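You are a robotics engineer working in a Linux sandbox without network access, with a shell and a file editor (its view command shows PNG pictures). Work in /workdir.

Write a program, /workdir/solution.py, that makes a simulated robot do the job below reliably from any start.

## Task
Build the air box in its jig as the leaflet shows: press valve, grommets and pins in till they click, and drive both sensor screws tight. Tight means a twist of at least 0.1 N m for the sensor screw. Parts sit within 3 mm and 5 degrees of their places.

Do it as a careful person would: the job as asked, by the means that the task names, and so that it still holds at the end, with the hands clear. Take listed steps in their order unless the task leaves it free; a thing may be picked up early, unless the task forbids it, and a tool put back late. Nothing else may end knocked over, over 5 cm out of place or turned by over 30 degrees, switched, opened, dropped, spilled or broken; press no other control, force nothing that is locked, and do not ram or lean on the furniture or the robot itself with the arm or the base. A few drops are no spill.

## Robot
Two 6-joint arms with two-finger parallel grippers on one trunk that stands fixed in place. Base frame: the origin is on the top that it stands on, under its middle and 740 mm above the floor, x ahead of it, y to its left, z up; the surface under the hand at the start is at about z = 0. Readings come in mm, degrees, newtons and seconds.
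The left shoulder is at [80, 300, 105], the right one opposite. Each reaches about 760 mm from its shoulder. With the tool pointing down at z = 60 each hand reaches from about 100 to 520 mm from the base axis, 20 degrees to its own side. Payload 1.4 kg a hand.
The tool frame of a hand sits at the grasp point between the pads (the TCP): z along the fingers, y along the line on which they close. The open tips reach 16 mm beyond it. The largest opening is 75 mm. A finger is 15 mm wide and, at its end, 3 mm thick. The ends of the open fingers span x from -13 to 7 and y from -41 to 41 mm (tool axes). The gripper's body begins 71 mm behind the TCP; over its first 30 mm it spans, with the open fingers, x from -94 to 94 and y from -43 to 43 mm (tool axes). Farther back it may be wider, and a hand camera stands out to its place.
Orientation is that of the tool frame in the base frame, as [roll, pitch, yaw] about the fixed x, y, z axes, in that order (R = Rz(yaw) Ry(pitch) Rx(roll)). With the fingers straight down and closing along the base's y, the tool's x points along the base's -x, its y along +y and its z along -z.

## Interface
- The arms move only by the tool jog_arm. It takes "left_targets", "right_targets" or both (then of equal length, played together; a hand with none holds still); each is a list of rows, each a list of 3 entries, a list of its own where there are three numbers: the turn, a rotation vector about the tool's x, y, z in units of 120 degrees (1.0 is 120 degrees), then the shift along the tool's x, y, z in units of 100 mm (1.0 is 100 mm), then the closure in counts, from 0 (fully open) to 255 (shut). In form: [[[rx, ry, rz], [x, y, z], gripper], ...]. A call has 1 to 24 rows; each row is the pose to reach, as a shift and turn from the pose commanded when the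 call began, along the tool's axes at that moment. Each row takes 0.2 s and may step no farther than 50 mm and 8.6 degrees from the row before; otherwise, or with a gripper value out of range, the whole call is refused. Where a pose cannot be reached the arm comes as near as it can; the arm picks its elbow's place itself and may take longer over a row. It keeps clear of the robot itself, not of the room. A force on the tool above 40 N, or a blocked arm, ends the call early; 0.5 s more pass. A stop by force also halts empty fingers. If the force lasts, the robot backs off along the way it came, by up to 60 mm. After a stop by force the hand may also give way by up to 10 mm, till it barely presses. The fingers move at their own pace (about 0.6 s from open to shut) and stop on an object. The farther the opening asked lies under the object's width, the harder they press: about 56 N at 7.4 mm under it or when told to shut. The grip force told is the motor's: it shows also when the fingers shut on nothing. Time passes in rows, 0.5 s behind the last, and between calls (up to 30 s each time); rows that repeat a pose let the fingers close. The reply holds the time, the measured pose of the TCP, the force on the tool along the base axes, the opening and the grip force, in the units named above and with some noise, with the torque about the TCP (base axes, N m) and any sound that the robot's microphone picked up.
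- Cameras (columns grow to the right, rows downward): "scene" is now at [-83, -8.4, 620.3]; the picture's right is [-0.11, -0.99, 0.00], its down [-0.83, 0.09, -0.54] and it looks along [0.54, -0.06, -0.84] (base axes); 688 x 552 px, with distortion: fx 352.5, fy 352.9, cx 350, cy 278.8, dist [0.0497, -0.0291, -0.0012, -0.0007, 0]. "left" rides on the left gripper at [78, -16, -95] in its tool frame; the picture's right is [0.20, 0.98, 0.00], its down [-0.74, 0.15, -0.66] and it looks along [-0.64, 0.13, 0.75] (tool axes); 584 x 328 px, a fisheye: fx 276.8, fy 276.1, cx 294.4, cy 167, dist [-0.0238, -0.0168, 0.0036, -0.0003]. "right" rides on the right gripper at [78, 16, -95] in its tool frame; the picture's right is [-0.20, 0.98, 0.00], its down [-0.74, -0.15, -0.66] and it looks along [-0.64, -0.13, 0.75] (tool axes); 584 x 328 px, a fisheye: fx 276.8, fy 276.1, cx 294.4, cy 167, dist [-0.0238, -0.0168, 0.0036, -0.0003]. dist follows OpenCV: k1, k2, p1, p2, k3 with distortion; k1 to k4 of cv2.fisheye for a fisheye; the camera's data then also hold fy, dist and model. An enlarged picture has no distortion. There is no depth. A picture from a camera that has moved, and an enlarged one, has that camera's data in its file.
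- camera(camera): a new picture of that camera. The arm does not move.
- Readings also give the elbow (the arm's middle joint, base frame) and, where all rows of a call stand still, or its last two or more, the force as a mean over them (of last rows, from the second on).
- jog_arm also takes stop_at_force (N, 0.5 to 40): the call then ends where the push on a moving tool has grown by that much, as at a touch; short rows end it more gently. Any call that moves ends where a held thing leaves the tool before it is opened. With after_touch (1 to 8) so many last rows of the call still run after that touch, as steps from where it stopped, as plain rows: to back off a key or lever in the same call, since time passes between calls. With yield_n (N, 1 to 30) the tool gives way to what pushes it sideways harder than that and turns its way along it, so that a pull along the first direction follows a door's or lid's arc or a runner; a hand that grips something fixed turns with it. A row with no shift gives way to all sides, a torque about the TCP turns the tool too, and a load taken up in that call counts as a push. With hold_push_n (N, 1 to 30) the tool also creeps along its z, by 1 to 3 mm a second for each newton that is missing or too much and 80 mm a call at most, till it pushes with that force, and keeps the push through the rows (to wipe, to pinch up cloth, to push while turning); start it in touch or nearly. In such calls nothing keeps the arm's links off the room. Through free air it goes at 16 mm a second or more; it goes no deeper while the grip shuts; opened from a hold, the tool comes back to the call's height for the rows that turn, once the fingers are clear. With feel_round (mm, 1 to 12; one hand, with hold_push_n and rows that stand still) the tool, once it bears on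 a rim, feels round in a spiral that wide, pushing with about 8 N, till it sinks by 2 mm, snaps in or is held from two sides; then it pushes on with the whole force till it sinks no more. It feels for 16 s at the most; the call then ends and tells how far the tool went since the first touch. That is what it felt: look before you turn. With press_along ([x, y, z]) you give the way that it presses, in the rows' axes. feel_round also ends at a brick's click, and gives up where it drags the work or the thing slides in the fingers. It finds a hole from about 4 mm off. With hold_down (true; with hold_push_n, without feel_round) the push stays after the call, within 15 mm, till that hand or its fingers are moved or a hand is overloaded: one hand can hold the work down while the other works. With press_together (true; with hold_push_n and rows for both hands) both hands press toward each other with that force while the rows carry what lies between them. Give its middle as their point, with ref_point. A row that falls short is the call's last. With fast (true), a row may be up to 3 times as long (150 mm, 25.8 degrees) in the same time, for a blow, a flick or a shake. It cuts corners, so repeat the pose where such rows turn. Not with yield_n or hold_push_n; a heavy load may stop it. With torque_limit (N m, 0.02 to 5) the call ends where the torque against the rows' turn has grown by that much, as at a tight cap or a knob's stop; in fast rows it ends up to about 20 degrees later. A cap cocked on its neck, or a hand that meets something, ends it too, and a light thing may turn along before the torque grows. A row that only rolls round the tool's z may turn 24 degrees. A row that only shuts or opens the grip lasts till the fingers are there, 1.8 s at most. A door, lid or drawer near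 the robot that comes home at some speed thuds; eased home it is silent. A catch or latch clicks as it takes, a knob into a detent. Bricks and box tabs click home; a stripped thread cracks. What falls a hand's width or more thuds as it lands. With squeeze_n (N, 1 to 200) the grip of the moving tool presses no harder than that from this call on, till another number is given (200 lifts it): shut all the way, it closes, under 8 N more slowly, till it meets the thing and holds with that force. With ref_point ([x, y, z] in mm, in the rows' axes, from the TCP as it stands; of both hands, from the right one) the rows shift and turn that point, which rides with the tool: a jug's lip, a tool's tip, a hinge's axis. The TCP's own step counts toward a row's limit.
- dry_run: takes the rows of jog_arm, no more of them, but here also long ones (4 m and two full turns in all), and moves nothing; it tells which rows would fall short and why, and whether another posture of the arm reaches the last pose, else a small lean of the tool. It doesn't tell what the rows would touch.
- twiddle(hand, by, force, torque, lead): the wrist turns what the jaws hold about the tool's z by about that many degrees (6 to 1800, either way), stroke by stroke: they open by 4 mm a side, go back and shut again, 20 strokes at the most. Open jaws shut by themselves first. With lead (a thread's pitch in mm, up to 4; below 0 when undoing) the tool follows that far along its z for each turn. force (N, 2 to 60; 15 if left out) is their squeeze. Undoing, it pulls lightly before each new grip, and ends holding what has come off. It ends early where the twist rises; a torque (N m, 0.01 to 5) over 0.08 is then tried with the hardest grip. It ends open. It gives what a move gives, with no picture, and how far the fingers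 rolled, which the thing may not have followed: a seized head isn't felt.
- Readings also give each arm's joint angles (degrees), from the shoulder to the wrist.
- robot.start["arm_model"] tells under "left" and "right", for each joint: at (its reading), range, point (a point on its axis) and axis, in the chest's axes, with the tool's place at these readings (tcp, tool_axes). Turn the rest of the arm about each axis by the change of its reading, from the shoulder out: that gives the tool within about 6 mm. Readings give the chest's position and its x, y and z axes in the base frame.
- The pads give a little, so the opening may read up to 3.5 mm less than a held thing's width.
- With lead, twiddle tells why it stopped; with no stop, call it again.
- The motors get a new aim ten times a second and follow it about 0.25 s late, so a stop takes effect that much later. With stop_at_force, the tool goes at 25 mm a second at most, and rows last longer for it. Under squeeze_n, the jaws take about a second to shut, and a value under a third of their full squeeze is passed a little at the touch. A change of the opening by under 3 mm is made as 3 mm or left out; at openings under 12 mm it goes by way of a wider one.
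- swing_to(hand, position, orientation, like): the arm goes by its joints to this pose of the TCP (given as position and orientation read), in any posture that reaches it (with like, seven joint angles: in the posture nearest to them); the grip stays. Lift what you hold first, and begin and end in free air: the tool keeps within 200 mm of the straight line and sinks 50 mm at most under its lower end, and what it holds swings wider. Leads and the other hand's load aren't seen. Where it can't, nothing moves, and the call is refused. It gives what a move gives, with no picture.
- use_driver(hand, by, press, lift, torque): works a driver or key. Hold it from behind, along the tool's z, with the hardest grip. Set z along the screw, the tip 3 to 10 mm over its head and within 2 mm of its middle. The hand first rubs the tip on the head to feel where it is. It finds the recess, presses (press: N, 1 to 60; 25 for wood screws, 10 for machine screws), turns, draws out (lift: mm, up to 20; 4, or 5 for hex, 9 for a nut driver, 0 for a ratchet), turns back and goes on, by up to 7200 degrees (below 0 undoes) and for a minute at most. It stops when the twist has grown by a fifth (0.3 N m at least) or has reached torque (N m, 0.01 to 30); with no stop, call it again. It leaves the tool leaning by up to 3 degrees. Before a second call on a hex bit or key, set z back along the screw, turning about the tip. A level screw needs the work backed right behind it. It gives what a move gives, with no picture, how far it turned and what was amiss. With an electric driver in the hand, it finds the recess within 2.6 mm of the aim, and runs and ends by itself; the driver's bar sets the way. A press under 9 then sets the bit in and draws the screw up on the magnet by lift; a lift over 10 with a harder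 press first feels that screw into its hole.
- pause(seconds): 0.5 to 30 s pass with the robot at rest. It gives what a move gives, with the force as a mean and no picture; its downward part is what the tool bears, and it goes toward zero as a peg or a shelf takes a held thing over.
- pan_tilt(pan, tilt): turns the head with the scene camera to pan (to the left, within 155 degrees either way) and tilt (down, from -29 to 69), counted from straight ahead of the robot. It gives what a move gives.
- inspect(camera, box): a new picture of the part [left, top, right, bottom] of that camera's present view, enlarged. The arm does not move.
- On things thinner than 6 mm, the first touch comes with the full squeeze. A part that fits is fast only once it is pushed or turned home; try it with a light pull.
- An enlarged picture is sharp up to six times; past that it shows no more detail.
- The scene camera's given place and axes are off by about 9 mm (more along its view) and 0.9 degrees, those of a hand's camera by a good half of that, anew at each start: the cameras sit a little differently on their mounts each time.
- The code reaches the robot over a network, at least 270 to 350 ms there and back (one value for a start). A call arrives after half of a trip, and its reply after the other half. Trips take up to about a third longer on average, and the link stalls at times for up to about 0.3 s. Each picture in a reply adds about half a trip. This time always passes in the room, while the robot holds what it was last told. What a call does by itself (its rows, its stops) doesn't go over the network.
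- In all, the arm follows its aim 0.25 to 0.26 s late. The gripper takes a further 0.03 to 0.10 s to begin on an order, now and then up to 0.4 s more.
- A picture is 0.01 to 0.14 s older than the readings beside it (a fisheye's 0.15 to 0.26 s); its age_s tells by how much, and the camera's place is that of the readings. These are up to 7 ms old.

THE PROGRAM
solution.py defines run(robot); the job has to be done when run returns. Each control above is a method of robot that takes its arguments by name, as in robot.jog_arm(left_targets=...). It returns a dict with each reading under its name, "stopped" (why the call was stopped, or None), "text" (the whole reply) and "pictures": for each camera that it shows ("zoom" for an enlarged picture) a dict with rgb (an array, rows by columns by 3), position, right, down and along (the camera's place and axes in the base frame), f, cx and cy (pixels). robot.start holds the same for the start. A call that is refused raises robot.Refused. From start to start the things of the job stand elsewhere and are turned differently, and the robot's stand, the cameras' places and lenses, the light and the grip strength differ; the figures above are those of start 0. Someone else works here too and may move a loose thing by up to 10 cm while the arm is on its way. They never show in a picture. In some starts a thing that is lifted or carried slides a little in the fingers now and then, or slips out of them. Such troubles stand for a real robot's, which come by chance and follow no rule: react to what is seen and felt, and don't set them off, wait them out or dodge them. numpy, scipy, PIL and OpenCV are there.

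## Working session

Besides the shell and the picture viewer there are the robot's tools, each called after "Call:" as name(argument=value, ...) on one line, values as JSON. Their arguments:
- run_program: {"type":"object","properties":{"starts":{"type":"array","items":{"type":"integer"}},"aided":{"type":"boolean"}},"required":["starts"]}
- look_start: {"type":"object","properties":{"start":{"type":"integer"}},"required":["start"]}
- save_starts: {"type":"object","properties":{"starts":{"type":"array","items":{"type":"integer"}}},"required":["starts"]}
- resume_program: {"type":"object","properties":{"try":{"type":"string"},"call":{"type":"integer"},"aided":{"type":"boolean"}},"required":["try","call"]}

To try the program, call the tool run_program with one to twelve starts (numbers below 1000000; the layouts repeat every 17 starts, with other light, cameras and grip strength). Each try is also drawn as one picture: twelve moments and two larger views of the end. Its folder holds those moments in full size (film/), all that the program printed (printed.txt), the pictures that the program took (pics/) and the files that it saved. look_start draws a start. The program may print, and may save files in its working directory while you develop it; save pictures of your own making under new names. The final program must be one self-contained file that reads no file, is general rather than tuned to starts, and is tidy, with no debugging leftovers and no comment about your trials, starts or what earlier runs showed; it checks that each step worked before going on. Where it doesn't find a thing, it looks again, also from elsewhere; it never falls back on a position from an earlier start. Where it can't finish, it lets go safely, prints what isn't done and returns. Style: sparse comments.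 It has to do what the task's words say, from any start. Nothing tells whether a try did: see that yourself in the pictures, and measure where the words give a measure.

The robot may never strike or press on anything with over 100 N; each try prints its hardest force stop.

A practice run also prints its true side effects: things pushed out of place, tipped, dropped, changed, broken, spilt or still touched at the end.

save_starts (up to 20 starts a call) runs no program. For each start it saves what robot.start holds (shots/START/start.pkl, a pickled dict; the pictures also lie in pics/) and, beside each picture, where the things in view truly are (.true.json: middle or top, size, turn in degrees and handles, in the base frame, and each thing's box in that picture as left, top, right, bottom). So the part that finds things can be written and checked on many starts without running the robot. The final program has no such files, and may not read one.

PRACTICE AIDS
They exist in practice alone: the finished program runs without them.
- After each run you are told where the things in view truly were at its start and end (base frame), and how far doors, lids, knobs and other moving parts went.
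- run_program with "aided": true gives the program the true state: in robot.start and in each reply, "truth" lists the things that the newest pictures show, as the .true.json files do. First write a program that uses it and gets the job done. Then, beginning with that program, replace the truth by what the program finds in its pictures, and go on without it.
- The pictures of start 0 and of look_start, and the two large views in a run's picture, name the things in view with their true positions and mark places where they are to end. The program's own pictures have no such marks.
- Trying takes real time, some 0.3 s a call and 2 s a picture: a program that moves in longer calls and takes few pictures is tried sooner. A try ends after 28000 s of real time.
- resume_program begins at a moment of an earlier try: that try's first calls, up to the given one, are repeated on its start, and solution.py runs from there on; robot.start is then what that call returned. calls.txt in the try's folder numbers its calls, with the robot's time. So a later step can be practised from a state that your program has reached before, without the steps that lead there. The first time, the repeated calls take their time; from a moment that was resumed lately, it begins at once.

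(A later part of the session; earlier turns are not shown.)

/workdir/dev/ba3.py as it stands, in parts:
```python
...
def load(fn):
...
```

```bash
cd /workdir; cat src/a_geom.py src/b_shape.py src/c_models.py
```

```text
"""Builds the compact air box in its jig with two arms. Lengths are in mm, angles in degrees."""
import itertools
import math

import cv2
import numpy as np
from scipy.spatial.transform import Rotation

# ---------------------------------------------------------------- geometry

DEG = math.pi / 180
UP = np.array([0., 0., 1.])
norm = np.linalg.norm


def rot(vector):
    return cv2.Rodrigues(np.asarray(vector, float) * DEG)[0]


def rotvec(R):
    return Rotation.from_matrix(R[:3, :3]).as_rotvec() / DEG


def rx(a):
    c, s = math.cos(a * DEG), math.sin(a * DEG)
    return np.array([[1, 0, 0], [0, c, -s], [0, s, c]])


def ry(a):
    c, s = math.cos(a * DEG), math.sin(a * DEG)
    return np.array([[c, 0, s], [0, 1, 0], [-s, 0, c]])


def rz(a):
    c, s = math.cos(a * DEG), math.sin(a * DEG)
    return np.array([[c, -s, 0], [s, c, 0], [0, 0, 1]])


def pose(p=(0, 0, 0), R=None):
    T = np.eye(4)
    T[:3, 3] = p
    if R is not None:
        T[:3, :3] = R
    return T


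def inv(T):
    return pose(-T[:3, :3].T @ T[:3, 3], T[:3, :3].T)


def apply(T, points):
    return np.asarray(points, float) @ T[:3, :3].T + T[:3, 3]


def unit(v):
    return v / (norm(v, axis=-1, keepdims=True) + 1e-12)


def wrap(a):
    return (a + 180) % 360 - 180


def shifted(T, v):
    return pose(T[:3, 3] + v, T[:3, :3])


def raised(T, height):
    return shifted(T, height * UP)


def nudged(T, d):
    """T shifted by d[:3] and turned about its own origin by d[3:], in the outer axes."""
    return pose(T[:3, 3] + d[:3], rot(d[3:]) @ T[:3, :3])


def between(A, B):
    """The nudge that takes A to B."""
    return np.r_[B[:3, 3] - A[:3, 3], rotvec(B[:3, :3] @ A[:3, :3].T)]


def angle(u, v):
    return math.acos(np.clip(unit(u) @ unit(v), -1, 1)) / DEG


def turn_onto(u, v):
    return rot(unit(np.cross(u, v)) * angle(u, v))


def heading(v):
    return math.atan2(v[1], v[0]) / DEG


def spread(sigmas, R=np.eye(3)):
    """Covariance of a nudge from its deviations along and about the axes R."""
    B = np.kron(np.eye(2), R[:3, :3])
    return B @ np.diag(np.square(np.asarray(sigmas, float))) @ B.T


# ---------------------------------------------------------------- shapes


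def outline(x0, x1, y0, y1, z, radius=0., pieces=4):
    if not radius:
        return np.array([[x1, y1, z], [x0, y1, z], [x0, y0, z], [x1, y0, z]], float)
    corners = outline(x0 + radius, x1 - radius, y0 + radius, y1 - radius, z)
    turns = (np.arange(4)[:, None] + np.linspace(0, 1, pieces + 1)) * math.pi / 2
    arcs = np.stack([np.cos(turns), np.sin(turns), 0 * turns], -1)
    return (corners[:, None] + radius * arcs).reshape(-1, 3)


class Shape:
    """Edges to be matched in pictures, and convex solids that hide things and must not be hit."""
    FACES = 14

    def __init__(self, step=1.5):
        self.step = step
        self.points, self.tangents, self.cones, self.planes, self.corners = [], [], [], [], []

    def count(self, length):
        return max(1, round(length / self.step))

    def edge(self, a, b):
        a, b = np.array(a, float), np.array(b, float)
        n = self.count(norm(b - a))
        self.points.append(a + np.outer((np.arange(n) + .5) / n, b - a))
        self.tangents.append(np.tile(unit(b - a), (n, 1)))

    def loop(self, points):
        for a, b in zip(points, np.roll(points, -1, 0)):
            self.edge(a, b)

    def ring(self, centre, radius, R=np.eye(3)):
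        n = max(16, self.count(2 * math.pi * radius))
        t = np.arange(n) * 2 * math.pi / n
        self.points.append(centre + radius * np.c_[np.cos(t), np.sin(t), 0 * t] @ R.T)
        self.tangents.append(np.c_[-np.sin(t), np.cos(t), 0 * t] @ R.T)

    def solid(self, low, high):
        """The convex solid between two polygons with matching corners."""
        corners = np.vstack([low, high])
        normals = [np.cross(p[1] - p[0], p[2] - p[0]) for p in (low, high)]
        normals += list(np.cross(np.roll(high, -1, 0) - low, high - np.roll(low, -1, 0)))
        normals = unit(np.array(normals))
        normals *= np.sign(np.sum(normals * (np.vstack([low[0], high[0], low]) - corners.mean(0)), 1))[:, None]
        planes = np.c_[normals, (corners @ normals.T).max(0)]
        self.planes.append(planes[np.arange(self.FACES) % len(planes)])
        self.corners.append(corners)

    def prism(self, low, high):
        self.solid(low, high)
        self.loop(low)
        self.loop(high)
        for a, b in zip(low, high):
            self.edge(a, b)

    def block(self, x0, x1, y0, y1, z0, z1, radius=0.):
        self.solid(outline(x0, x1, y0, y1, z0, radius, 1), outline(x0, x1, y0, y1, z1, radius, 1))

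    def box(self, x0, x1, y0, y1, z0, z1, radius=0.):
        if not radius:
            return self.prism(outline(x0, x1, y0, y1, z0), outline(x0, x1, y0, y1, z1))
        self.block(x0, x1, y0, y1, z0, z1, radius)
        for z in (z0, z1):
            self.loop(outline(x0, x1, y0, y1, z, radius))

    def lathe(self, centre, profile, R=np.eye(3), rings=None):
        """A round body from (radius, height) pairs; rings lists those of them that show as edges."""
        at = [np.array(centre, float) + R[:, 2] * z for _, z in profile]
        t = np.arange(12) * math.pi / 6
        circle = np.c_[np.cos(t), np.sin(t), 0 * t] @ R.T
        for i, (r, z) in enumerate(profile):
            if rings is None or i in rings:
                self.ring(at[i], r, R)
            if i and abs(z - profile[i - 1][1]) > 1e-6:
                r0, length = profile[i - 1][0], z - profile[i - 1][1]
                self.solid(at[i - 1] + r0 * circle, at[i] + r * circle)
                n = self.count(abs(length))
                for s in (np.arange(n) + .5) / n:
                    self.cones.append([*(at[i - 1] + s * (at[i] - at[i - 1])), *R[:, 2],
                                       r0 + s * (r - r0), (r - r0) / length])

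    def done(self):
        self.points = np.vstack(self.points or [np.zeros((0, 3))])
        self.tangents = np.vstack(self.tangents or [np.zeros((0, 3))])
        self.cones = np.array(self.cones).reshape(-1, 8)
        self.planes = np.array(self.planes, np.float32)
        self.balls = np.array([[*c.mean(0), norm(c - c.mean(0), axis=1).max()] for c in self.corners])
        self.corners = np.vstack(self.corners)
        self.middle = (self.corners.min(0) + self.corners.max(0)) / 2
        self.radius = norm(self.corners - self.middle, axis=1).max()
        return self

    def edges(self, eye):
        """Points and tangents of all edges, with the outlines of round bodies as seen from eye."""
        centre, axis, r, slope = np.split(self.cones, [3, 6, 7], 1)
        along = np.sum((eye - centre) * axis, 1, keepdims=True)
        across = eye - centre - along * axis
        c = np.clip((r + slope * along) / (norm(across, axis=1, keepdims=True) + 1e-9), -1, 1)
        u = unit(across)
        rays = [c * u + side * np.sqrt(1 - c * c) * np.cross(axis, u) for side in (1, -1)]
        return (np.vstack([self.points] + [centre + r * w for w in rays]),
                np.vstack([self.tangents] + [unit(axis + slope * w) for w in rays]))

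    def hides(self, eye, points, inset=.12):
        rays = (points - eye).astype(np.float32)
        to = self.balls[:, :3] - eye
        t = np.clip(rays @ to.T / np.sum(rays * rays, 1)[:, None], 0, 1)
        i, j = np.nonzero(norm(t[..., None] * rays[:, None] - to, axis=2) < self.balls[:, 3])
        planes = self.planes[j]
        rate = np.einsum('nkc,nc->nk', planes[..., :3], rays[i])
        t = (planes[..., 3] - inset - planes[..., :3] @ eye.astype(np.float32)) / np.where(rate == 0, 1e-9, rate)
        enter = np.where(rate < 0, t, 0).max(1, initial=0)
        leave = np.where(rate >= 0, t, 1).min(1, initial=1)
        hidden = np.zeros(len(points), bool)
        hidden[i[enter < leave]] = True
        return hidden

    def distance(self, points, beyond=40.):
        """How far each point is outside the solids, up to beyond; below zero inside."""
        out = np.full(len(points), beyond)
        i, j = np.nonzero(norm(points[:, None] - self.balls[:, :3], axis=2) < self.balls[:, 3] + beyond)
        planes = self.planes[j]
        gaps = np.einsum('nkc,nc->nk', planes[..., :3], points[i]) - planes[..., 3]
        np.minimum.at(out, i, gaps.max(1, initial=-1e9))
        return out


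class Thing:
    """A shape at a pose; cov is how far that pose may be off."""

    def __init__(self, shape, T=None, kind=None):
        self.shape, self.T, self.kind = shape, T, kind
        self.cov = None

    @property
    def middle(self):
        return apply(self.T, self.shape.middle)


# ---------------------------------------------------------------- the parts

EARS = [(-124, 0), (124, 38), (124, -38)]
LUGS = list(itertools.product((-60, 60), (-80, 80)))
BOSS = (-40, -14.6)
SCREW_HOLES = [(-53, 0), (-5, 0)]
SOCKET = (-32, 0)
RACK_HOLES = {'grommet': [(-90, 26), (-28, 26), (34, 26)], 'valve': [(90, 26)],
              'pin': [(x, -30) for x in (-75, -25, 25, 75)]}
STAND_HOLES = {'sensor': [(-55, 30)], 'screw': [(-70, -32), (-25, -32)]}
BORES = {'grommet': 10.3, 'valve': 7.3, 'pin': 4.3, 'sensor': 7.3, 'screw': 2.7}


def plate(x, y, top, inset, bolt, holes=()):
    s = Shape(2)
    s.box(-x, x, -y, y, 0, top)
    for a, b in itertools.product((-1, 1), repeat=2):
        s.ring((a * (x - inset), b * (y - inset), top), bolt)
    for kind in holes:
        for hole in holes[kind]:
            s.ring((*hole, top), BORES[kind])
    return s


def jig_shape():
    s = plate(148.6, 88.6, 12, 8.6, 4)
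    section = np.array([[0, 12], [12, 12], [12, 28], [4, 28], [0, 23]])
    blocks = [(turn, 61, x, 17) for turn in (0, 180) for x in (-53, 53)] + [(90, 91, 0, 18), (270, 91, 0, 18)]
    for turn, out, x, half in blocks:
        s.prism(*[np.c_[np.full(5, x + end), section + [out, 0]] @ rz(turn).T for end in (-half, half)])
    for ear in EARS:
        s.lathe((*ear, 0), [(13, 12), (13, 54)])
    return s


def stand_shape():
    s = plate(100, 55, 18, 7, 3, STAND_HOLES)
    s.lathe((60, 0, 0), [(11, 18), (11, 60)])
    return s


def housing_shape():
    s = Shape(2)
    for x, y, z, r in ((98, 67.6, 69.5, 10), (98, 67.6, 51, 10), (95, 64, 69.5, 9), (95, 64, 55.5, 9),
                       (86, 56, 55.5, 6), (86, 56, 4.4, 6), (89.5, 61, 0, 10)):
        s.loop(outline(-x, x, -y, y, z, r))
    for xi, yi, x, y, low, high in ((95, 64, 98, 67.6, 51, 69.5), (86, 56, 89.5, 61, 0, 55.5), (86, 56, 95, 64, 51, 55.5)):
        for a in (-1, 1):
            s.block(*sorted((a * xi, a * x)), 3 - y, y - 3, low, high)
            s.block(3 - x, x - 3, *sorted((a * yi, a * y)), low, high)
    s.block(-86, 86, -56, 56, 0, 4.4)
    for x, y in EARS:
        s.lathe((x, y, 0), [(17, 43), (17, 55)])
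        s.ring((x, y, 55), 10)
        s.block(*sorted((.72 * x, .9 * x)), y - 10, y + 10, 43, 54)
    for lug in LUGS:
        s.lathe((*lug, 0), [(11, 58), (11, 70)])
        s.ring((*lug, 70), 4.9)
    s.lathe((*BOSS, 0), [(12, 4.4), (12, 12)])
    s.ring((*BOSS, 12), 7.3)
    s.lathe((0, 0, 29), [(19, 61), (19, 94)], rx(-90))
    s.ring((0, 94, 29), 15.7, rx(-90))
    return s


def filter_shape():
    s = Shape(2)
    s.box(-93, 93, -63, 63, 32, 38, 8.5)
    s.box(-83.5, 83.5, -52.5, 52.5, 0, 32)
    s.box(-25, 25, -6, 6, 38, 57)
    for a in (-1, 1):
        s.loop(outline(-77.4, 77.4, 5 * a, 50 * a, 38))
    return s


def cover_shape():
    s = Shape(2)
    s.box(-98, 98, -68, 68, 7, 11, 12.5)
    s.block(-93, 93, -63, 63, 0, 7, 8)
    s.solid(outline(-93, 93, -63, 63, 11, 8, 1), outline(-74, 74, -44, 44, 39, 8, 1))
    s.loop(outline(-93, 93, -63, 63, 11, 8))
    for lug in LUGS:
        s.lathe((*lug, 0), [(11, 7), (11, 13)])
        s.ring((*lug, 13), 5.1)
    s.box(-63, 5, -18, 18, 39, 65)
    s.block(5, 28, -18, 18, 39, 56)
    s.loop(outline(SOCKET[0] - 7.5, SOCKET[0] + 7.5, -7.2, 7.2, 65))
    for hole in SCREW_HOLES:
        s.ring((*hole, 65), 2.9)
    s.lathe((54, 0, 0), [(22, 39), (22, 79)])
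    s.ring((54, 0, 79), 17.6)
    return s


def sensor_shape():
    s = Shape(.8)
    s.box(-29, 35, -11, 11, 0, 3.4)
    for x, y in SCREW_HOLES:
        s.ring((x - SOCKET[0], y, 3.4), 3.6)
    shoulder, top = outline(-11.6, 11.6, -11, 11, 21.7, 2, 1), outline(-9.6, 9.6, -9, 9, 23.7, .1, 1)
    s.prism(shoulder - [0, 0, 17.3], shoulder)
    s.solid(shoulder, top)
    s.loop(top[::2])
    s.box(-6.1, 6.1, -23.5, -11, 9, 20.6)
    s.box(-6.9, 6.9, -6, 6, -23.7, 0)
    return s


def turned(profile, rings=None, bore=0):
    s = Shape(.8)
    s.lathe((0, 0, 0), profile, rings=rings)
    if bore:
        s.ring((0, 0, profile[-1][1]), bore)
    return s


def pole_shape():
    s = Shape(20)
    s.lathe((0, 0, 0), [(60, 0), (60, 14), (42, 14), (42, 60), (32, 60), (32, 600)])
    return s


SHAPES = {name: shape.done() for name, shape in dict(
    jig=jig_shape(), rack=plate(115, 55, 18, 7, 3, RACK_HOLES), stand=stand_shape(), pole=pole_shape(),
    housing=housing_shape(), filter=filter_shape(), cover=cover_shape(), sensor=sensor_shape(),
    valve=turned([(7, -8), (7, 0), (11, 0), (11, 8.7), (9.7, 10)], (0, 2, 3, 4)),
    grommet=turned([(8.6, -11), (10, -9.6), (10, 0), (14.5, 0), (14.5, 10), (9, 10), (9, 11.5)], (0, 3, 4, 6), 3.1),
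    pin=turned([(2.7, -16), (3.9, -14.8), (3.9, 0), (8, 0), (8, 11.8), (6.8, 13)], (0, 2, 3, 5)),
    screw=turned([(1.9, -14), (2.9, -13), (2.9, 0), (5.4, 0), (5.4, 3), (4.3, 4.1)], (0, 2, 3, 5)),
    driver=turned([(.6, 0), (2.5, 5), (2.5, 40), (12, 40), (17, 56), (17, 86), (10, 95)], (3, 6))).items()}

# ---------------------------------------------------------------- the hand

# Sections of a finger as (z, back, front, thickness), from its tip up.
FINGER = np.array([[15.5, -4, 6.5, 2.8], [12, -7.5, 6.6, 3.3], [-12.3, -29, 7, 7.3], [-39, -55, 10, 16],
                   [-60, -94, 12, 25]])


def fingers_shape(width):
    s = Shape(1)
    for side in (-1, 1):
        def place(points):
            return (np.array(points, float) + [0, width / 2, 0]) * [1, side, 1]

        sections = [place(outline(back, front, 0, thick, z)) for z, back, front, thick in FINGER]
        for low, high in zip(sections, sections[1:]):
            s.solid(low, high)
        for ends in (((6.6, 2.9, 14), (6.7, 7.25, -12.3)), ((6.5, .8, 15), (6.5, 2.2, 15)),
                     ((5.5, 0, 14.7), (-3.5, 0, 14.2)), ((-6.8, 0, 12.1), (-16.8, 0, 1.5))):
            s.edge(*place(ends))
    return s.done()
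```

```bash
cd /workdir; cat src/d_vision.py src/e_arm.py
```

```text
# ---------------------------------------------------------------- matching shapes in pictures

BINS = 8


class View:
    """An undistorted picture and the pose T of its camera."""

    def __init__(self, picture, T):
        self.rgb, self.T, self.cov = picture['rgb'], T, None
        self.f, self.c = picture['f'], np.array([picture['cx'], picture['cy']]) - .5
        self.size = np.array(self.rgb.shape[1::-1])
        self.tones = cv2.GaussianBlur(255 * (self.rgb.astype(np.float32) / 255) ** .7, (0, 0), .8)
        grain = np.abs(self.tones[:, 2:] - self.tones[:, :-2])[::4, ::4]
        self.noise = max(1., 1.5 * float(np.median(norm(grain, axis=2))))
        self.maps = {}

    def project(self, points):
        p = apply(inv(self.T), points)
        return self.f * p[..., :2] / np.maximum(p[..., 2:], 1e-3) + self.c

    def inside(self, pixels, border=3):
        return np.all((pixels > border) & (pixels < self.size - 1 - border), -1)

    def ground(self, pixels, height=0.):
        """Where the rays through these pixels meet a level plane."""
        p = (np.asarray(pixels, float) - self.c) / self.f
        rays = np.concatenate([p, np.ones_like(p[..., :1])], -1) @ self.T[:3, :3].T
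        return self.T[:3, 3] + rays * (height - self.T[2, 3]) / np.minimum(rays[..., 2:], -1e-3)

    def scale(self, point):
        """Pixels per mm at a point."""
        return self.f / max(apply(inv(self.T), point)[2], 1.)

    def hidden(self, points, things):
        out = np.zeros(len(points), bool)
        for thing in things:
            back = inv(thing.T)
            out |= thing.shape.hides(apply(back, self.T[:3, 3]), apply(back, points))
        return out

    def visible(self, thing, others=(), most=500, border=3):
        """The edge points of a thing that should show, and their tangents, in its own frame."""
        points, tangents = thing.shape.edges(apply(inv(thing.T), self.T[:3, 3]))
        world = apply(thing.T, points)
        keep = np.nonzero(self.inside(self.project(world), border))[0]
        if len(keep) > 2 * most:
            keep = keep[np.linspace(0, len(keep) - 1, 2 * most).astype(int)]
        keep = keep[~self.hidden(world[keep], [thing] + [o for o in others if o is not thing])]
        return points[keep], tangents[keep]

    def normals(self, points, tangents):
        pixels = self.project(points)
        along = unit(self.project(points + .1 * tangents) - pixels)
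        return pixels, along[..., ::-1] * [-1, 1]

    def nearest_edges(self, pixels, normals, sigma):
        """The offset along each normal to the likeliest edge of the picture, and its strength."""
        reach = int(2.5 * sigma + 3)
        steps = np.arange(-reach, reach + 1.)
        line = pixels[:, None] + normals[:, None] * steps[:, None]
        strips = [cv2.remap(self.tones, (line + k * normals[:, None, ::-1] * [1, -1]).astype(np.float32), None,
                            cv2.INTER_LINEAR, borderMode=cv2.BORDER_REPLICATE) for k in (-1.5, 0, 1.5)]
        mean = sum(strips) / 3
        slope = norm(mean[:, 2:] - mean[:, :-2], axis=2)
        skew = norm(strips[2] - strips[0], axis=2)[:, 2:-2]
        a, b, c = slope[:, :-2], slope[:, 1:-1], slope[:, 2:]
        offsets = steps[2:-2] + np.clip(.5 * (a - c) / np.minimum(a - 2 * b + c, -1e-6), -.5, .5)
        strength = np.clip(b - self.noise - .6 * skew, 0, None) * ((b >= a) & (b > c))
        strength /= strength + 3 * self.noise + 4
        best = np.argmax(strength * np.exp(-.5 * (offsets / sigma) ** 2), 1)
        rows = np.arange(len(pixels))
        return offsets[rows, best], strength[rows, best]

    def edge_maps(self, blur):
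        """For each edge direction, how near each pixel is to such an edge."""
        if 0 not in self.maps:
            gx, gy = (cv2.Sobel(self.tones, cv2.CV_32F, *d, scale=.25) for d in ((1, 0), (0, 1)))
            xx, yy, xy = (np.sum(a * b, 2) for a, b in ((gx, gx), (gy, gy), (gx, gy)))
            size, turn = np.sqrt(xx + yy), .5 * np.arctan2(2 * xy, xx - yy)
            thin = cv2.Canny((8 * size * np.cos(turn)).astype(np.int16), (8 * size * np.sin(turn)).astype(np.int16),
                             8 * (2 * self.noise + 1), 8 * (3.5 * self.noise + 3), L2gradient=True) > 0
            close = [np.abs((turn / math.pi * BINS - k + BINS / 2) % BINS - BINS / 2) < .9 for k in range(BINS)]
            self.maps[0] = np.array([cv2.distanceTransform((~(thin & c)).astype(np.uint8), cv2.DIST_L2, 3)
                                     for c in close])
        if blur not in self.maps:
            near = np.exp(-.5 * np.minimum(self.maps[0] / blur, 9) ** 2)
            clutter = np.array([cv2.blur(m, (int(8 * blur) + 9,) * 2) for m in near])
            self.maps[blur] = near - .7 * clutter
        return self.maps[blur]

    def scores(self, points, tangents, shifts, blur, in_pixels=False):
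        """How well these edges match after each of the shifts."""
        if len(points) < 8:
            return np.zeros(len(shifts))
        pixels, normals = self.normals(points, tangents)
        bins = np.round(np.arctan2(normals[:, 1], normals[:, 0]) / math.pi * BINS).astype(int) % BINS
        moved = pixels + shifts[:, None] if in_pixels else self.project(points + shifts[:, None])
        u, v = np.moveaxis(np.clip(np.round(moved), 0, self.size - 1).astype(int), -1, 0)
        seen = self.inside(moved, 1)
        return (self.edge_maps(blur)[bins, v, u] * seen).sum(1) / np.maximum(seen.sum(1), .6 * len(points))

    def support(self, thing, others=(), within=1.5):
        """The share of a thing's visible edges that the picture bears out, and how many points that is of."""
        points, tangents = self.visible(thing, others)
        if len(points) < 8:
            return 0., len(points)
        offsets, strength = self.nearest_edges(
            *self.normals(apply(thing.T, points), tangents @ thing.T[:3, :3].T), within)
        return float(np.mean(np.minimum(1, 2.5 * strength) * (np.abs(offsets) < within))), len(points)


def grid(reach, step):
    n = max(1, math.ceil(reach / step))
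    g = np.array(list(itertools.product(np.arange(-n, n + 1) * step, repeat=2)), float)
    return g[norm(g, axis=1) <= reach + step / 2]


def edge_rows(view, thing, points, tangents, sigma):
    """Weighted residuals of a thing's edges, and how they change with a shift of each point."""
    world = apply(thing.T, points)
    pixels, normals = view.normals(world, tangents @ thing.T[:3, :3].T)
    offsets, strength = view.nearest_edges(pixels, normals, sigma)
    p = apply(inv(view.T), world)
    rate = np.c_[normals, -np.sum(normals * p[:, :2], 1) / p[:, 2]] * view.f / p[:, 2:] @ view.T[:3, :3].T
    gap = max(thing.shape.step * view.scale(world.mean(0)), 1.)
    weight = strength / (1 + (offsets / (.6 * sigma)) ** 2) ** 2 * min(1., gap / 12) / (.5 + .1 * sigma ** 2)
    return world, rate, offsets, weight


def refine(pairs, free, others=(), sigmas=(5, 3, 3, 1.5, 1.5, 1)):
    """Moves the free views and things so that each (view, thing) pair agrees; gives the joint covariance."""
    start = [x.T for x in free]
    prior = np.zeros((6 * len(free),) * 2)
    for k, x in enumerate(free):
        prior[6 * k:6 * k + 6, 6 * k:6 * k + 6] = np.linalg.inv(x.cov + 1e-8 * np.eye(6))
    H = prior
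    for n, sigma in enumerate(sigmas):
        if n in (0, len(sigmas) // 2):
            edges = [view.visible(thing, others) for view, thing in pairs]
        H, g = prior.copy(), prior @ np.concatenate([between(x.T, T) for x, T in zip(free, start)])
        for (view, thing), (points, tangents) in zip(pairs, edges):
            if len(points) < 5:
                continue
            world, rate, offsets, weight = edge_rows(view, thing, points, tangents, sigma)
            J = np.zeros((len(points), len(H)))
            for k, x in enumerate(free):
                sign = (x is thing) - (x is view)
                if sign:
                    J[:, 6 * k:6 * k + 6] = sign * np.c_[rate, np.cross(world - x.T[:3, 3], rate) * DEG]
            H += J.T @ (J * weight[:, None])
            g += J.T @ (weight * offsets)
        for x, d in zip(free, np.linalg.solve(H, g).reshape(-1, 6)):
            x.T = nudged(x.T, d)
    return np.linalg.inv(H)


def search(view, thing, others, reach, turns=(0,), step=None, keep=1):
    """The best matching poses of a thing, as (score, pose), among level shifts and turns about the vertical."""
    start, centre, found = thing.T, thing.middle, []
    step = step or max(3 / view.scale(centre), reach / 10)
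    shifts = np.c_[grid(reach, step), np.zeros(len(grid(reach, step)))]
    blur = max(2, round(.7 * step * view.scale(centre)))
    for turn in turns:
        thing.T = pose(centre, rz(turn)) @ shifted(start, -centre)
        points, tangents = view.visible(thing, others, 150, -int(reach * view.scale(centre)))
        scores = view.scores(apply(thing.T, points), tangents @ thing.T[:3, :3].T, shifts, blur)
        found.append((scores.max(), shifted(thing.T, shifts[scores.argmax()])))
    thing.T = start
    return sorted(found, key=lambda c: -c[0])[:keep]


def aim_view(view, things, others, reach, rolls=(0,)):
    """Turns a view's camera so that known things fall on their edges; reach is in degrees."""
    pixels = reach * DEG * view.f
    step = max(3., pixels / 14)
    shifts, start, found = grid(pixels, step), view.T, []
    parts = [(t, *view.visible(t, others, 250, -int(pixels))) for t in things]
    points = np.vstack([apply(t.T, p) for t, p, _ in parts])
    tangents = np.vstack([u @ t.T[:3, :3].T for t, _, u in parts])
    if len(points) < 20:
        return 0.
    stride = 1 + len(points) // 400
    centre = np.r_[(view.size / 2 - view.c) / view.f, 1]
    for roll in rolls:
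        view.T = start @ pose(R=rot(unit(centre) * roll))
        scores = view.scores(points[::stride], tangents[::stride], shifts, max(2, round(.7 * step)), True)
        moved = centre + np.r_[shifts[scores.argmax()] / view.f, 0]
        found.append((scores.max(), view.T @ pose(R=turn_onto(moved, centre))))
    score, view.T = max(found, key=lambda c: c[0])
    return score


# ---------------------------------------------------------------- the arms

LOW, HIGH = np.array([-148, -88, 2, -88, -88, -118.]), np.array([148, 118, 175, 88, 88, 118.])
FOREARM, TOOL = np.array([-60, 0, 245.]), np.array([44, 0, 166.3])
STIFFNESS = np.array([80, 80, 80, 10, 10, 10.])
FRICTION = np.array([.4, 1, .8, .7, .55, .5])
PLAY = np.array([.14, .05, .02, .05, .05, .05])
OPEN = 75.
SUBSETS = [used for n in range(1, 7) for used in itertools.combinations(range(6), n)]


def hinge(axis, angles, offset):
    """Poses that are shifted by offset and then turned about one of their axes."""
    T = np.zeros(np.shape(angles) + (4, 4))
    i, j = (axis + 1) % 3, (axis + 2) % 3
    T[..., axis, axis] = T[..., 3, 3] = 1
    T[..., i, i] = T[..., j, j] = np.cos(angles * DEG)
    T[..., j, i] = np.sin(angles * DEG)
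    T[..., i, j] = -T[..., j, i]
    T[..., :3, 3] = offset
    return T


def links(side, q):
    """The frames at the six joints and at the tool, for any number of joint vectors."""
    a, b, c, d, e, f = np.moveaxis(np.asarray(q, float), -1, 0)
    steps = [hinge(2, a, (60, 300 * side, 105.1)), hinge(1, b, (20, 0, 0)), hinge(1, c, (0, 0, 264)),
             hinge(1, d, FOREARM), hinge(0, -e, (0, 0, 74)), hinge(2, f, (0, 0, 0)), pose(TOOL)]
    return list(itertools.accumulate(steps, np.matmul))


def solve(side, T):
    """Joint angles for any number of tool poses; nan where out of reach."""
    R = T[..., :3, :3]
    wrist = T[..., :3, 3] - R @ TOOL - (60, 300 * side, 105.1)
    a = np.arctan2(wrist[..., 1], wrist[..., 0])
    cos, sin = np.cos(a)[..., None], np.sin(a)[..., None]
    ahead, across = cos * R[..., 0, :] + sin * R[..., 1, :], cos * R[..., 1, :] - sin * R[..., 0, :]
    e = np.arcsin(np.clip(across[..., 2], -1, 1))
    f = np.arctan2(across[..., 0], across[..., 1])
    pitch = np.arctan2(ahead[..., 2], R[..., 2, 2])
    r = np.hypot(wrist[..., 0], wrist[..., 1]) - 20 - 74 * np.sin(pitch)
    z = wrist[..., 2] - 74 * np.cos(pitch)
    length = norm(FOREARM)
    k = (r * r + z * z - 264 ** 2 - length ** 2) / (2 * 264 * length)
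    bend = np.arccos(np.where(np.abs(k) < 1, k, np.nan))
    b = np.arctan2(r, z) - np.arctan2(length * np.sin(bend), 264 + length * k)
    c = bend - math.atan2(FOREARM[0], FOREARM[2])
    return wrap(np.stack([a, b, c, pitch - b - c, e, f], -1) / DEG)


def leeway(q):
    """How far the joints are from their stops and the elbow from being straight."""
    room = np.minimum(np.minimum(q - LOW, HIGH - q).min(-1), np.minimum(q[..., 2] - 22, 82 - np.abs(q[..., 4])))
    return np.nan_to_num(room, nan=-99.)


def jacobian(frames, point):
    """The nudge of a point on the tool for a degree at each joint."""
    axes = np.stack([sign * F[..., :3, k] for F, k, sign in zip(frames, (2, 1, 1, 1, 0, 2), (1, 1, 1, 1, -1, 1))], -2)
    arms = np.stack([point - F[..., :3, 3] for F in frames[:6]], -2)
    return np.swapaxes(np.concatenate([np.cross(axes, arms) * DEG, axes], -1), -1, -2)


def wind_up(side, q, force, point):
    """How far beyond q the joints must be sent for a point of the tool to push with this force."""
    return force @ jacobian(links(side, q), point)[..., :3, :] / (1000 * DEG * DEG * STIFFNESS)


def carried(lever):
    """Turns a nudge about one point into the same nudge about a point this far off."""
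    M = np.eye(6)
    M[:3, 3:] = np.cross(np.eye(3), lever).T * DEG
    return M


def holding_torques(frames):
    masses = [(1.5, 2, (0, 0, 0)), (1., 2, FOREARM / 2), (.45, 3, (0, 0, 10)), (.4, 5, (0, 0, 35)), (.9, 6, (-25, 0, -95))]
    torques = np.zeros(6)
    for k, (mass, link, point) in enumerate(masses):
        point = (frames[1][:3, 3] + frames[2][:3, 3]) / 2 if k == 0 else apply(frames[link], point)
        torques[:k + 2] -= (9.81e-3 * mass / DEG * jacobian(frames, point)[2])[:k + 2]
    return torques


class Stopped(Exception):
    """A move ended early."""


class Arm:
    """One arm: its readings, a filter for where it truly is, and moves that allow for its soft joints.

    The filter holds joint offsets, give under the arm's weight, a nudge of the base, a nudge of the tool
    in its own axes, and what is left over near the present posture.
    """
    OFFSETS, GIVE, BASE, MOUNT, LOCAL = slice(0, 6), slice(6, 10), slice(10, 16), slice(16, 22), slice(22, 28)
    LEFT_OVER = np.array([.7, .7, .7, .15, .15, .15])

    def __init__(self, robot, name):
        self.robot, self.name, self.side = robot, name, 1 if name == 'left' else -1
        self.x = np.zeros(28)
        self.x[self.GIVE] = .06, .03, .22, .3
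        self.P = np.diag(np.square(np.r_[.7, .5, .5, 2, 2.5, 2.5, .06, .06, .15, .2, 7, 7, 2, .4, .6, .7,
                                         1.2, .6, 1.2, .5, .5, .5, self.LEFT_OVER]))
        axes = np.array([[.2035 * self.side, .979, 0], [-.739, .154 * self.side, -.656], [-.6425, .133 * self.side, .7546]])
        self.eye = pose((78, -16 * self.side, -95.3), Rotation.from_matrix(axes.T).as_matrix())
        self.q, self.way = None, np.zeros(6)
        self.drag, self.drag_cov = np.c_[np.zeros(6), FRICTION], np.array([np.diag([.25, .2]) ** 2] * 6)
        self.held, self.calibrated, self.in_step = None, False, False
        self.opening, self.sounds = OPEN, ''
        self.read(robot.start)
        self.aim = self.q.copy()

    def read(self, reply):
        j = reply[self.name + '_joint angles']
        T = pose(reply[self.name + '_position'],
                 Rotation.from_euler('xyz', reply[self.name + '_orientation'], degrees=True).as_matrix())
        q = np.array([-self.side * j[0], j[1], j[3], j[4], self.side * (j[5] - 90), -self.side * j[6]])
        frames = links(self.side, q)
        J = jacobian(frames, T[:3, 3]) / np.array([[.1]] * 3 + [[.05]] * 3)
        q = q + np.linalg.solve(J.T @ J + 400 * np.eye(6), J.T @ (between(frames[-1], T) / ([.1] * 3 + [.05] * 3)))
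        if self.q is not None:
            self.way = np.clip(self.way + (q - self.q) / .15, -1, 1)
            keep = np.ones(28)
            keep[self.LOCAL] = math.exp(-norm((q - self.q) * [2, 2, 2, 1, 1, .5]) / 120)
            self.x *= keep
            self.P *= np.outer(keep, keep)
            self.P[self.LOCAL, self.LOCAL] += np.diag(self.LEFT_OVER ** 2 * (1 - keep[-1] ** 2))
        self.q, self.width = q, reply[self.name + '_width']
        self.force = np.array(reply[self.name + '_contact_force'])

    def model(self, q, way=0.):
        """The true tool pose at these readings, and how it changes with the filter's state."""
        torques = holding_torques(links(self.side, q))[1:5]
        frames = links(self.side, q + self.x[self.OFFSETS] + np.r_[0, self.x[self.GIVE] * torques, 0] - PLAY * way)
        foot = pose(frames[0][:3, 3])
        T = nudged(foot, self.x[self.BASE]) @ inv(foot) @ frames[-1] @ nudged(np.eye(4), self.x[self.MOUNT])
        J = jacobian(frames, frames[-1][:3, 3])
        return nudged(T, self.x[self.LOCAL]), np.hstack(
            [J, J[:, 1:5] * torques, carried(T[:3, 3] - foot[:3, 3]), np.kron(np.eye(2), T[:3, :3]), np.eye(6)])

    @property
    def T(self):
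        return self.model(self.q, self.way)[0]

    @property
    def offsets(self):
        """About what must be added to the readings to give the joints' true angles."""
        return self.x[self.OFFSETS] + np.r_[0, self.x[self.GIVE] * (5, 4, .3, 0), 0]

    def joints(self, T, way=0.):
        """The readings at which the tool is truly at T."""
        true = solve(self.side, T)
        q = true - self.offsets
        for _ in range(3):
            if np.isnan(q).any():
                break
            q = q + true - solve(self.side, self.model(q, way)[0])
        return q

    def camera(self):
        """The camera's pose, its covariance, and how it changes with the filter's state."""
        T, J = self.model(self.q, self.way)
        J = carried(T[:3, :3] @ self.eye[:3, 3]) @ J
        return T @ self.eye, J @ self.P @ J.T, J

    def learn(self, seen, cov):
        """Takes in a camera pose that was fitted with camera() as its prior."""
        T, prior, J = self.camera()
        gain = self.P @ J.T @ np.linalg.inv(prior)
        self.x += gain @ between(T, seen)
        self.P += gain @ (cov - prior) @ gain.T

    def call(self, control, **arguments):
        reply = getattr(self.robot, control)(**arguments)
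        self.read(reply)
        self.sounds += ''.join(line for line in reply['text'].splitlines() if line.startswith('sound'))
        if reply['stopped']:
            self.aim, self.in_step = self.q.copy(), False
            self.drag_cov[:, 0, 0] += 1
            raise Stopped(reply['stopped'])

    def play(self, aims, openings=None, **options):
        """Sends the joints through these aims, one for each row, with more rows where a step is too long."""
        rows, last = [], self.aim
        for aim, opening in zip(aims, openings or [self.opening] * len(aims)):
            aim = np.clip(aim, LOW + .3, HIGH - .3)
            for n in itertools.count(1):
                path = np.linspace(last, aim, n + 1)
                poses = links(self.side, path)[-1]
                if all(norm(d[:3]) < 46 and norm(d[3:]) < 8.3 for d in map(between, poses, poses[1:])):
                    break
            rows += [(q, T, opening) for q, T in zip(path[1:], poses[1:])]
            last = aim
        for first in range(0, len(rows), 24):
            back, part = inv(links(self.side, self.aim)[-1]), rows[first:first + 24]
            targets = [[(rotvec(back @ T) / 120).tolist(), ((back @ T)[:3, 3] / 100).tolist(),
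                        int(round(255 * (1 - np.clip(opening / OPEN, 0, 1))))] for _, T, opening in part]
            self.aim, _, self.opening = part[-1]
            self.call('jog_arm', **{self.name + '_targets': targets}, **options)

    def swing(self, q):
        """A move to a pose given outright, which also tells again what the motors' aim is."""
        T = links(self.side, q)[-1]
        self.aim, self.in_step, self.drag[:, 0] = q.copy(), True, 0
        self.call('swing_to', hand=self.name, position=T[:3, 3].tolist(),
                  orientation=Rotation.from_matrix(T[:3, :3]).as_euler('xyz', degrees=True).tolist())

    def fingers(self, opening, **options):
        self.play([self.aim], [opening], **options)

    def lag(self, way):
        """How far the aim must lead each joint for it to move this way."""
        return self.drag[:, 0] + way * self.drag[:, 1]

    def steer(self, path, rest=2, free=True, push=0., opening=None):
        """Follows joint readings, a row for each, then rests. Without a push, it ends with the joints at ease."""
        before, path = self.q, np.array(path)
        steps = np.diff(np.vstack([before, path]), axis=0)
        ways, way = [], np.zeros(6)
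        for step in steps[::-1]:
            way = np.where(np.abs(step) > .03, np.sign(step), way)
            ways.insert(0, way)
        for k in range(1, len(ways)):
            ways[k] = np.where(ways[k] == 0, ways[k - 1], ways[k])
        aims = [q + self.lag(way) + push for q, way in zip(path, ways)]
        last = aims[-1]
        aims += [last] * rest + ([] if np.any(push) else [path[-1] + self.lag(0)])
        self.play(aims, None if opening is None else [opening] * len(aims))
        travel = np.abs(steps).sum(0)
        self.drag_cov += np.minimum(travel.max() / 25, 1) * np.diag([.2, .06]) ** 2 + np.diag([.04, .02]) ** 2
        for j in np.nonzero(ways[-1] * free)[0]:
            h = np.array([1, ways[-1][j]])
            gain = self.drag_cov[j] @ h / (h @ self.drag_cov[j] @ h + (.08 + .01 * min(travel.max(), 15)) ** 2)
            self.drag[j] += gain * np.clip(last[j] - self.q[j] - h @ self.drag[j], -1, 1)
            self.drag_cov[j] -= np.outer(gain, h @ self.drag_cov[j])
            self.way[j] = ways[-1][j]

    def line(self, T, step=12., **options):
        """A straight move of the tool, from where it is."""
        start, d = self.T, between(self.T, T)
        n = math.ceil(max(norm(d[:3]) / step, norm(d[3:]) / 6, 1))
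        way = np.clip((self.joints(T) - self.q) / .15 + self.way, -1, 1)
        path = np.array([self.joints(nudged(start, d * k / n), way) for k in range(1, n + 1)])
        if np.isnan(path).any():
            raise Stopped('out of reach')
        self.steer(np.where(np.abs(path - self.q).max(0) < .12, self.q, path), **options)

    def settle(self, T, point=(1, 0, 12), weights=None, within=.5, tries=5):
        """Brings a point of the tool to its place at T with as few joints as will do; gives what it is still off by.

        A joint cannot slide by less than a few tenths of a degree, so it backs off and comes again.
        """
        weights = np.diag([1, 1, 1, .25, .25, .25]) if weights is None else weights
        for attempt in range(tries + 1):
            here = self.T @ pose(point)
            d = weights @ between(here, T @ pose(point))
            if attempt == tries or norm(d) < within:
                return norm(d)
            J = weights @ jacobian(links(self.side, self.q + self.offsets), here[:3, 3])
            options = []
            for used in map(list, SUBSETS):
                step = np.zeros(6)
                step[used] = np.linalg.solve(J[:, used].T @ J[:, used] + .01 * np.eye(len(used)), J[:, used].T @ d)
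                options.append((norm(np.r_[J @ step - d, .13 * J[:, used].ravel()]) + .02 * len(used), step, used))
            _, step, used = min(options, key=lambda o: o[0])
            way = np.zeros(6)
            way[used] = np.where(np.abs(step) > .45, np.sign(step), np.where(self.way < 0, -1, 1))[used]
            goal = self.q + step + PLAY * (way - self.way) * np.abs(way)
            back = np.where((goal - self.q) * way > .45, self.q, goal - .55 * way)
            self.steer([back] * 2 * bool(np.any(back != self.q)) + [goal])
```

View /workdir/start0/pics/000_scene.png

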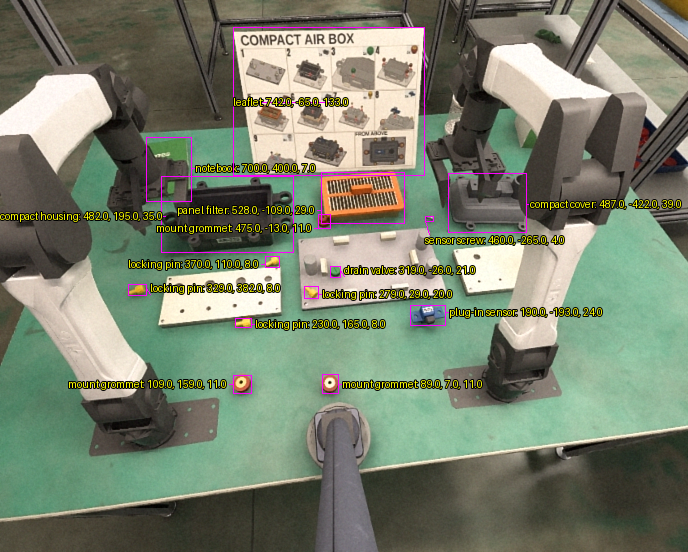

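```bash
cd /workdir; cat dev/eng.py dev/rec.py solution.py mont.py tr.py; python -c "
import pickle
d=pickle.load(open('mos/17.pkl','rb'))
print(d.keys()); print(d['start'].keys()); print(len(d['tiles'])); 
b,p=d['tiles'][0]; print(b,{k:(v if k!='rgb' else len(v)) for k,v in p.items()})
b,p=d['tiles'][5]; print(b,{k:(v if k!='rgb' else len(v)) for k,v in p.items()})
seen=set()
for t in d['truth']:
    k=t['name']
    if k in seen: continue
    seen.add(k); print({a:b for a,b in t.items() if a!='box'})
"
```

```text
import os,glob
for _f in sorted(glob.glob('/workdir/src/*.py')): exec(compile(open(_f).read(),_f,'exec'))
np.set_printoptions(precision=2,suppress=True,linewidth=200)
def overlay(view,things,others=(),gain=1,zoom=1):
    im=(255*(view.rgb/255.)**(1/gain)).astype('u1')
    im=cv2.resize(im,None,fx=zoom,fy=zoom,interpolation=cv2.INTER_CUBIC)
    for t in things:
        p,u=view.visible(t,list(things)+list(others),3000)
        if len(p)==0: continue
        px,n=view.normals(apply(t.T,p),u@t.T[:3,:3].T); o,s=view.nearest_edges(px,n,1.5)
        for (x,y),a,b in zip((px+.5)*zoom-.5,o,s):
            cv2.circle(im,(int(x*16),int(y*16)),8*zoom+6,(0,255,255) if abs(a)<1.2 and b>.1 else (255,0,255),-1,cv2.LINE_AA,4)
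    return im
import pickle,time
class Rec:
    """records calls"""
    def __init__(s,robot): s.robot=robot; s.start=robot.start; s.Refused=robot.Refused; s.log=[]; s.last=robot.start
    def __getattr__(s,n):
        def f(**k):
            r=getattr(s.robot,n)(**k); s.last=r
            s.log.append((n,k,{a:b for a,b in r.items() if a!='pictures'},{c:{a:b for a,b in p.items() if a!='rgb'} for c,p in r.get('pictures',{}).items()}))
            return r
        return f
    def save(s): pickle.dump(s.log,open('rec.pkl','wb'))
import sys; sys.path.insert(0,'/workdir/dev')
from eng import *
import pickle,os
def run(robot):
    for n in ('left','right'):
        a=Arm(robot,n); a.play([np.array([0,5,90,55,0,0.]),np.array([125*a.side,20,85,70,0,0.])])
    tiles=[]; truth=[]
    def shot(box):
        r=robot.inspect(camera='scene',box=[float(b) for b in box]); truth.extend(r.get('truth',{}).get('things',[]) if isinstance(r.get('truth'),dict) else r.get('truth',[]))
        p=dict(r['pictures']['zoom']); tiles.append((box,p)); return p
    w=shot([0,0,688,552]); s=robot.start['pictures']['scene']
    T=pose(s['position'],np.column_stack([s['right'],s['down'],s['along']]))
    G=np.array([(x,y,0) for x in range(20,700,20) for y in range(-860,861,20) if min(np.hypot(x-60,y-300),np.hypot(x-60,y+300))<640])
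    c=apply(inv(T),G); px=s['f']*c[:,:2]/c[:,2:]+[s['cx'],s['cy']]
    for u in np.linspace(0,688-120,6):
        for v in np.linspace(0,552-96,6):
            if np.sum((px[:,0]>u)&(px[:,0]<u+120)&(px[:,1]>v)&(px[:,1]<v+96))>8: shot([u,v,u+120,v+96])
    for b,p in tiles: p['rgb']=cv2.imencode('.png',p['rgb'])[1]
    pickle.dump(dict(start={k:v for k,v in robot.start.items()},tiles=tiles,truth=truth),open('/workdir/mos/'+os.getcwd().split('start')[-1]+'.pkl','wb'))
import sys
from PIL import Image, ImageDraw
def mont(files,out,cols=3,w=None):
    ims=[Image.open(f).convert('RGB') if isinstance(f,str) else Image.fromarray(f) for f in files]
    if w: ims=[i.resize((w,int(i.size[1]*w/i.size[0])),Image.LANCZOS) for i in ims]
    cw=max(i.size[0] for i in ims)
    rows=[ims[k:k+cols] for k in range(0,len(ims),cols)]
    H=sum(max(i.size[1] for i in r) for r in rows)
    W=Image.new('RGB',(cw*min(cols,len(ims)),H)); y=0;n=0
    for r in rows:
        for j,i in enumerate(r):
            W.paste(i,(cw*j,y))
            if isinstance(files[n],str): ImageDraw.Draw(W).text((cw*j+2,y+2),files[n].split('/')[-1][:-4],fill=(255,255,0))
            n+=1
        y+=max(i.size[1] for i in r)
    W.save(out)
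if __name__=='__main__':
    mont(sys.argv[3:],'pics/m.png',int(sys.argv[1]),int(sys.argv[2]) or None)
import json,sys
def truth(s):
    T=[]
    for c in ('scene','left','right'):
        for t in json.load(open(f'shots/{s}/pics/000_{c}.true.json'))['things']:
            if not any(t['name']==u['name'] and t.get('centre')==u.get('centre') for u in T): T.append(t)
    return T
if __name__=='__main__':
    for s in range(17):
        print('--',s)
        print('; '.join(f"{t['name'].split()[-1]} {[int(v) for v in t['centre']]} y{t['yaw']:.0f} t{t['tilt']}" for t in truth(s)))
dict_keys(['start', 'tiles', 'truth'])
dict_keys(['stopped', 'text', 'time_s', 'left_position', 'left_orientation', 'left_contact_force', 'left_moment', 'left_width', 'left_gripper_force', 'left_joint angles', 'left_elbow', 'right_position', 'right_orientation', 'right_contact_force', 'right_moment', 'right_width', 'right_gripper_force', 'right_joint angles', 'right_elbow', 'chest position', 'chest axes', 'head pan, tilt', 'truth', 'pictures', 'arm_model'])
20
[0, 0, 688, 552] {'position': array([-84.2, -11.6, 621.1]), 'right': array([-0.1517, -0.9884,  0.    ]), 'down': array([-0.8308,  0.1275, -0.5417]), 'along': array([ 0.5355, -0.0822, -0.8406]), 'f': 284.4, 'cx': 349.2, 'cy': 275.1, 'age_s': 0.101, 'rgb': 670650}
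[np.float64(113.6), np.float64(273.6), np.float64(233.6), np.float64(369.6)] {'position': array([-84.2, -11.6, 621.1]), 'right': array([-0.1517, -0.9884,  0.    ]), 'down': array([-0.8308,  0.1275, -0.5417]), 'along': array([ 0.5355, -0.0822, -0.8406]), 'f': 1735.0, 'cx': 1343.7, 'cy': 29.5, 'age_s': 0.097, 'rgb': 507039}
{'name': 'compact housing', 'centre': [482.0, 195.0, 35.0], 'size': [282.0, 185.0, 70.0], 'yaw': -90.0, 'tilt': 0, 'foot_top_z': [0.0, 70.0]}
{'name': 'panel filter', 'centre': [528.0, -109.0, 29.0], 'size': [186.0, 126.0, 58.0], 'yaw': -89.0, 'tilt': 0, 'foot_top_z': [0.0, 58.0]}
{'name': 'compact cover', 'centre': [487.0, -422.0, 39.0], 'size': [196.0, 182.0, 79.0], 'yaw': -98.0, 'tilt': 0, 'foot_top_z': [0.0, 79.0]}
{'name': 'plug-in sensor', 'centre': [190.0, -193.0, 24.0], 'size': [64.0, 35.0, 48.0], 'yaw': -86.0, 'tilt': 0, 'foot_top_z': [0.0, 48.0]}
{'name': 'drain valve', 'centre': [319.0, -26.0, 21.0], 'size': [22.0, 22.0, 18.0], 'yaw': -154.0, 'tilt': 0, 'foot_top_z': [12.0, 30.0]}
{'name': 'mount grommet', 'centre': [475.0, -13.0, 11.0], 'size': [29.0, 28.0, 22.0], 'yaw': 75.0, 'tilt': 180, 'foot_top_z': [0.0, 23.0]}
{'name': 'locking pin', 'centre': [279.0, 29.0, 20.0], 'size': [16.0, 16.0, 29.0], 'yaw': 41.0, 'tilt': 90, 'foot_top_z': [12.0, 28.0]}
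{'name': 'sensor screw', 'centre': [460.0, -265.0, 4.0], 'size': [11.0, 11.0, 18.0], 'yaw': 12.0, 'tilt': 78, 'foot_top_z': [-4.0, 13.0]}
```

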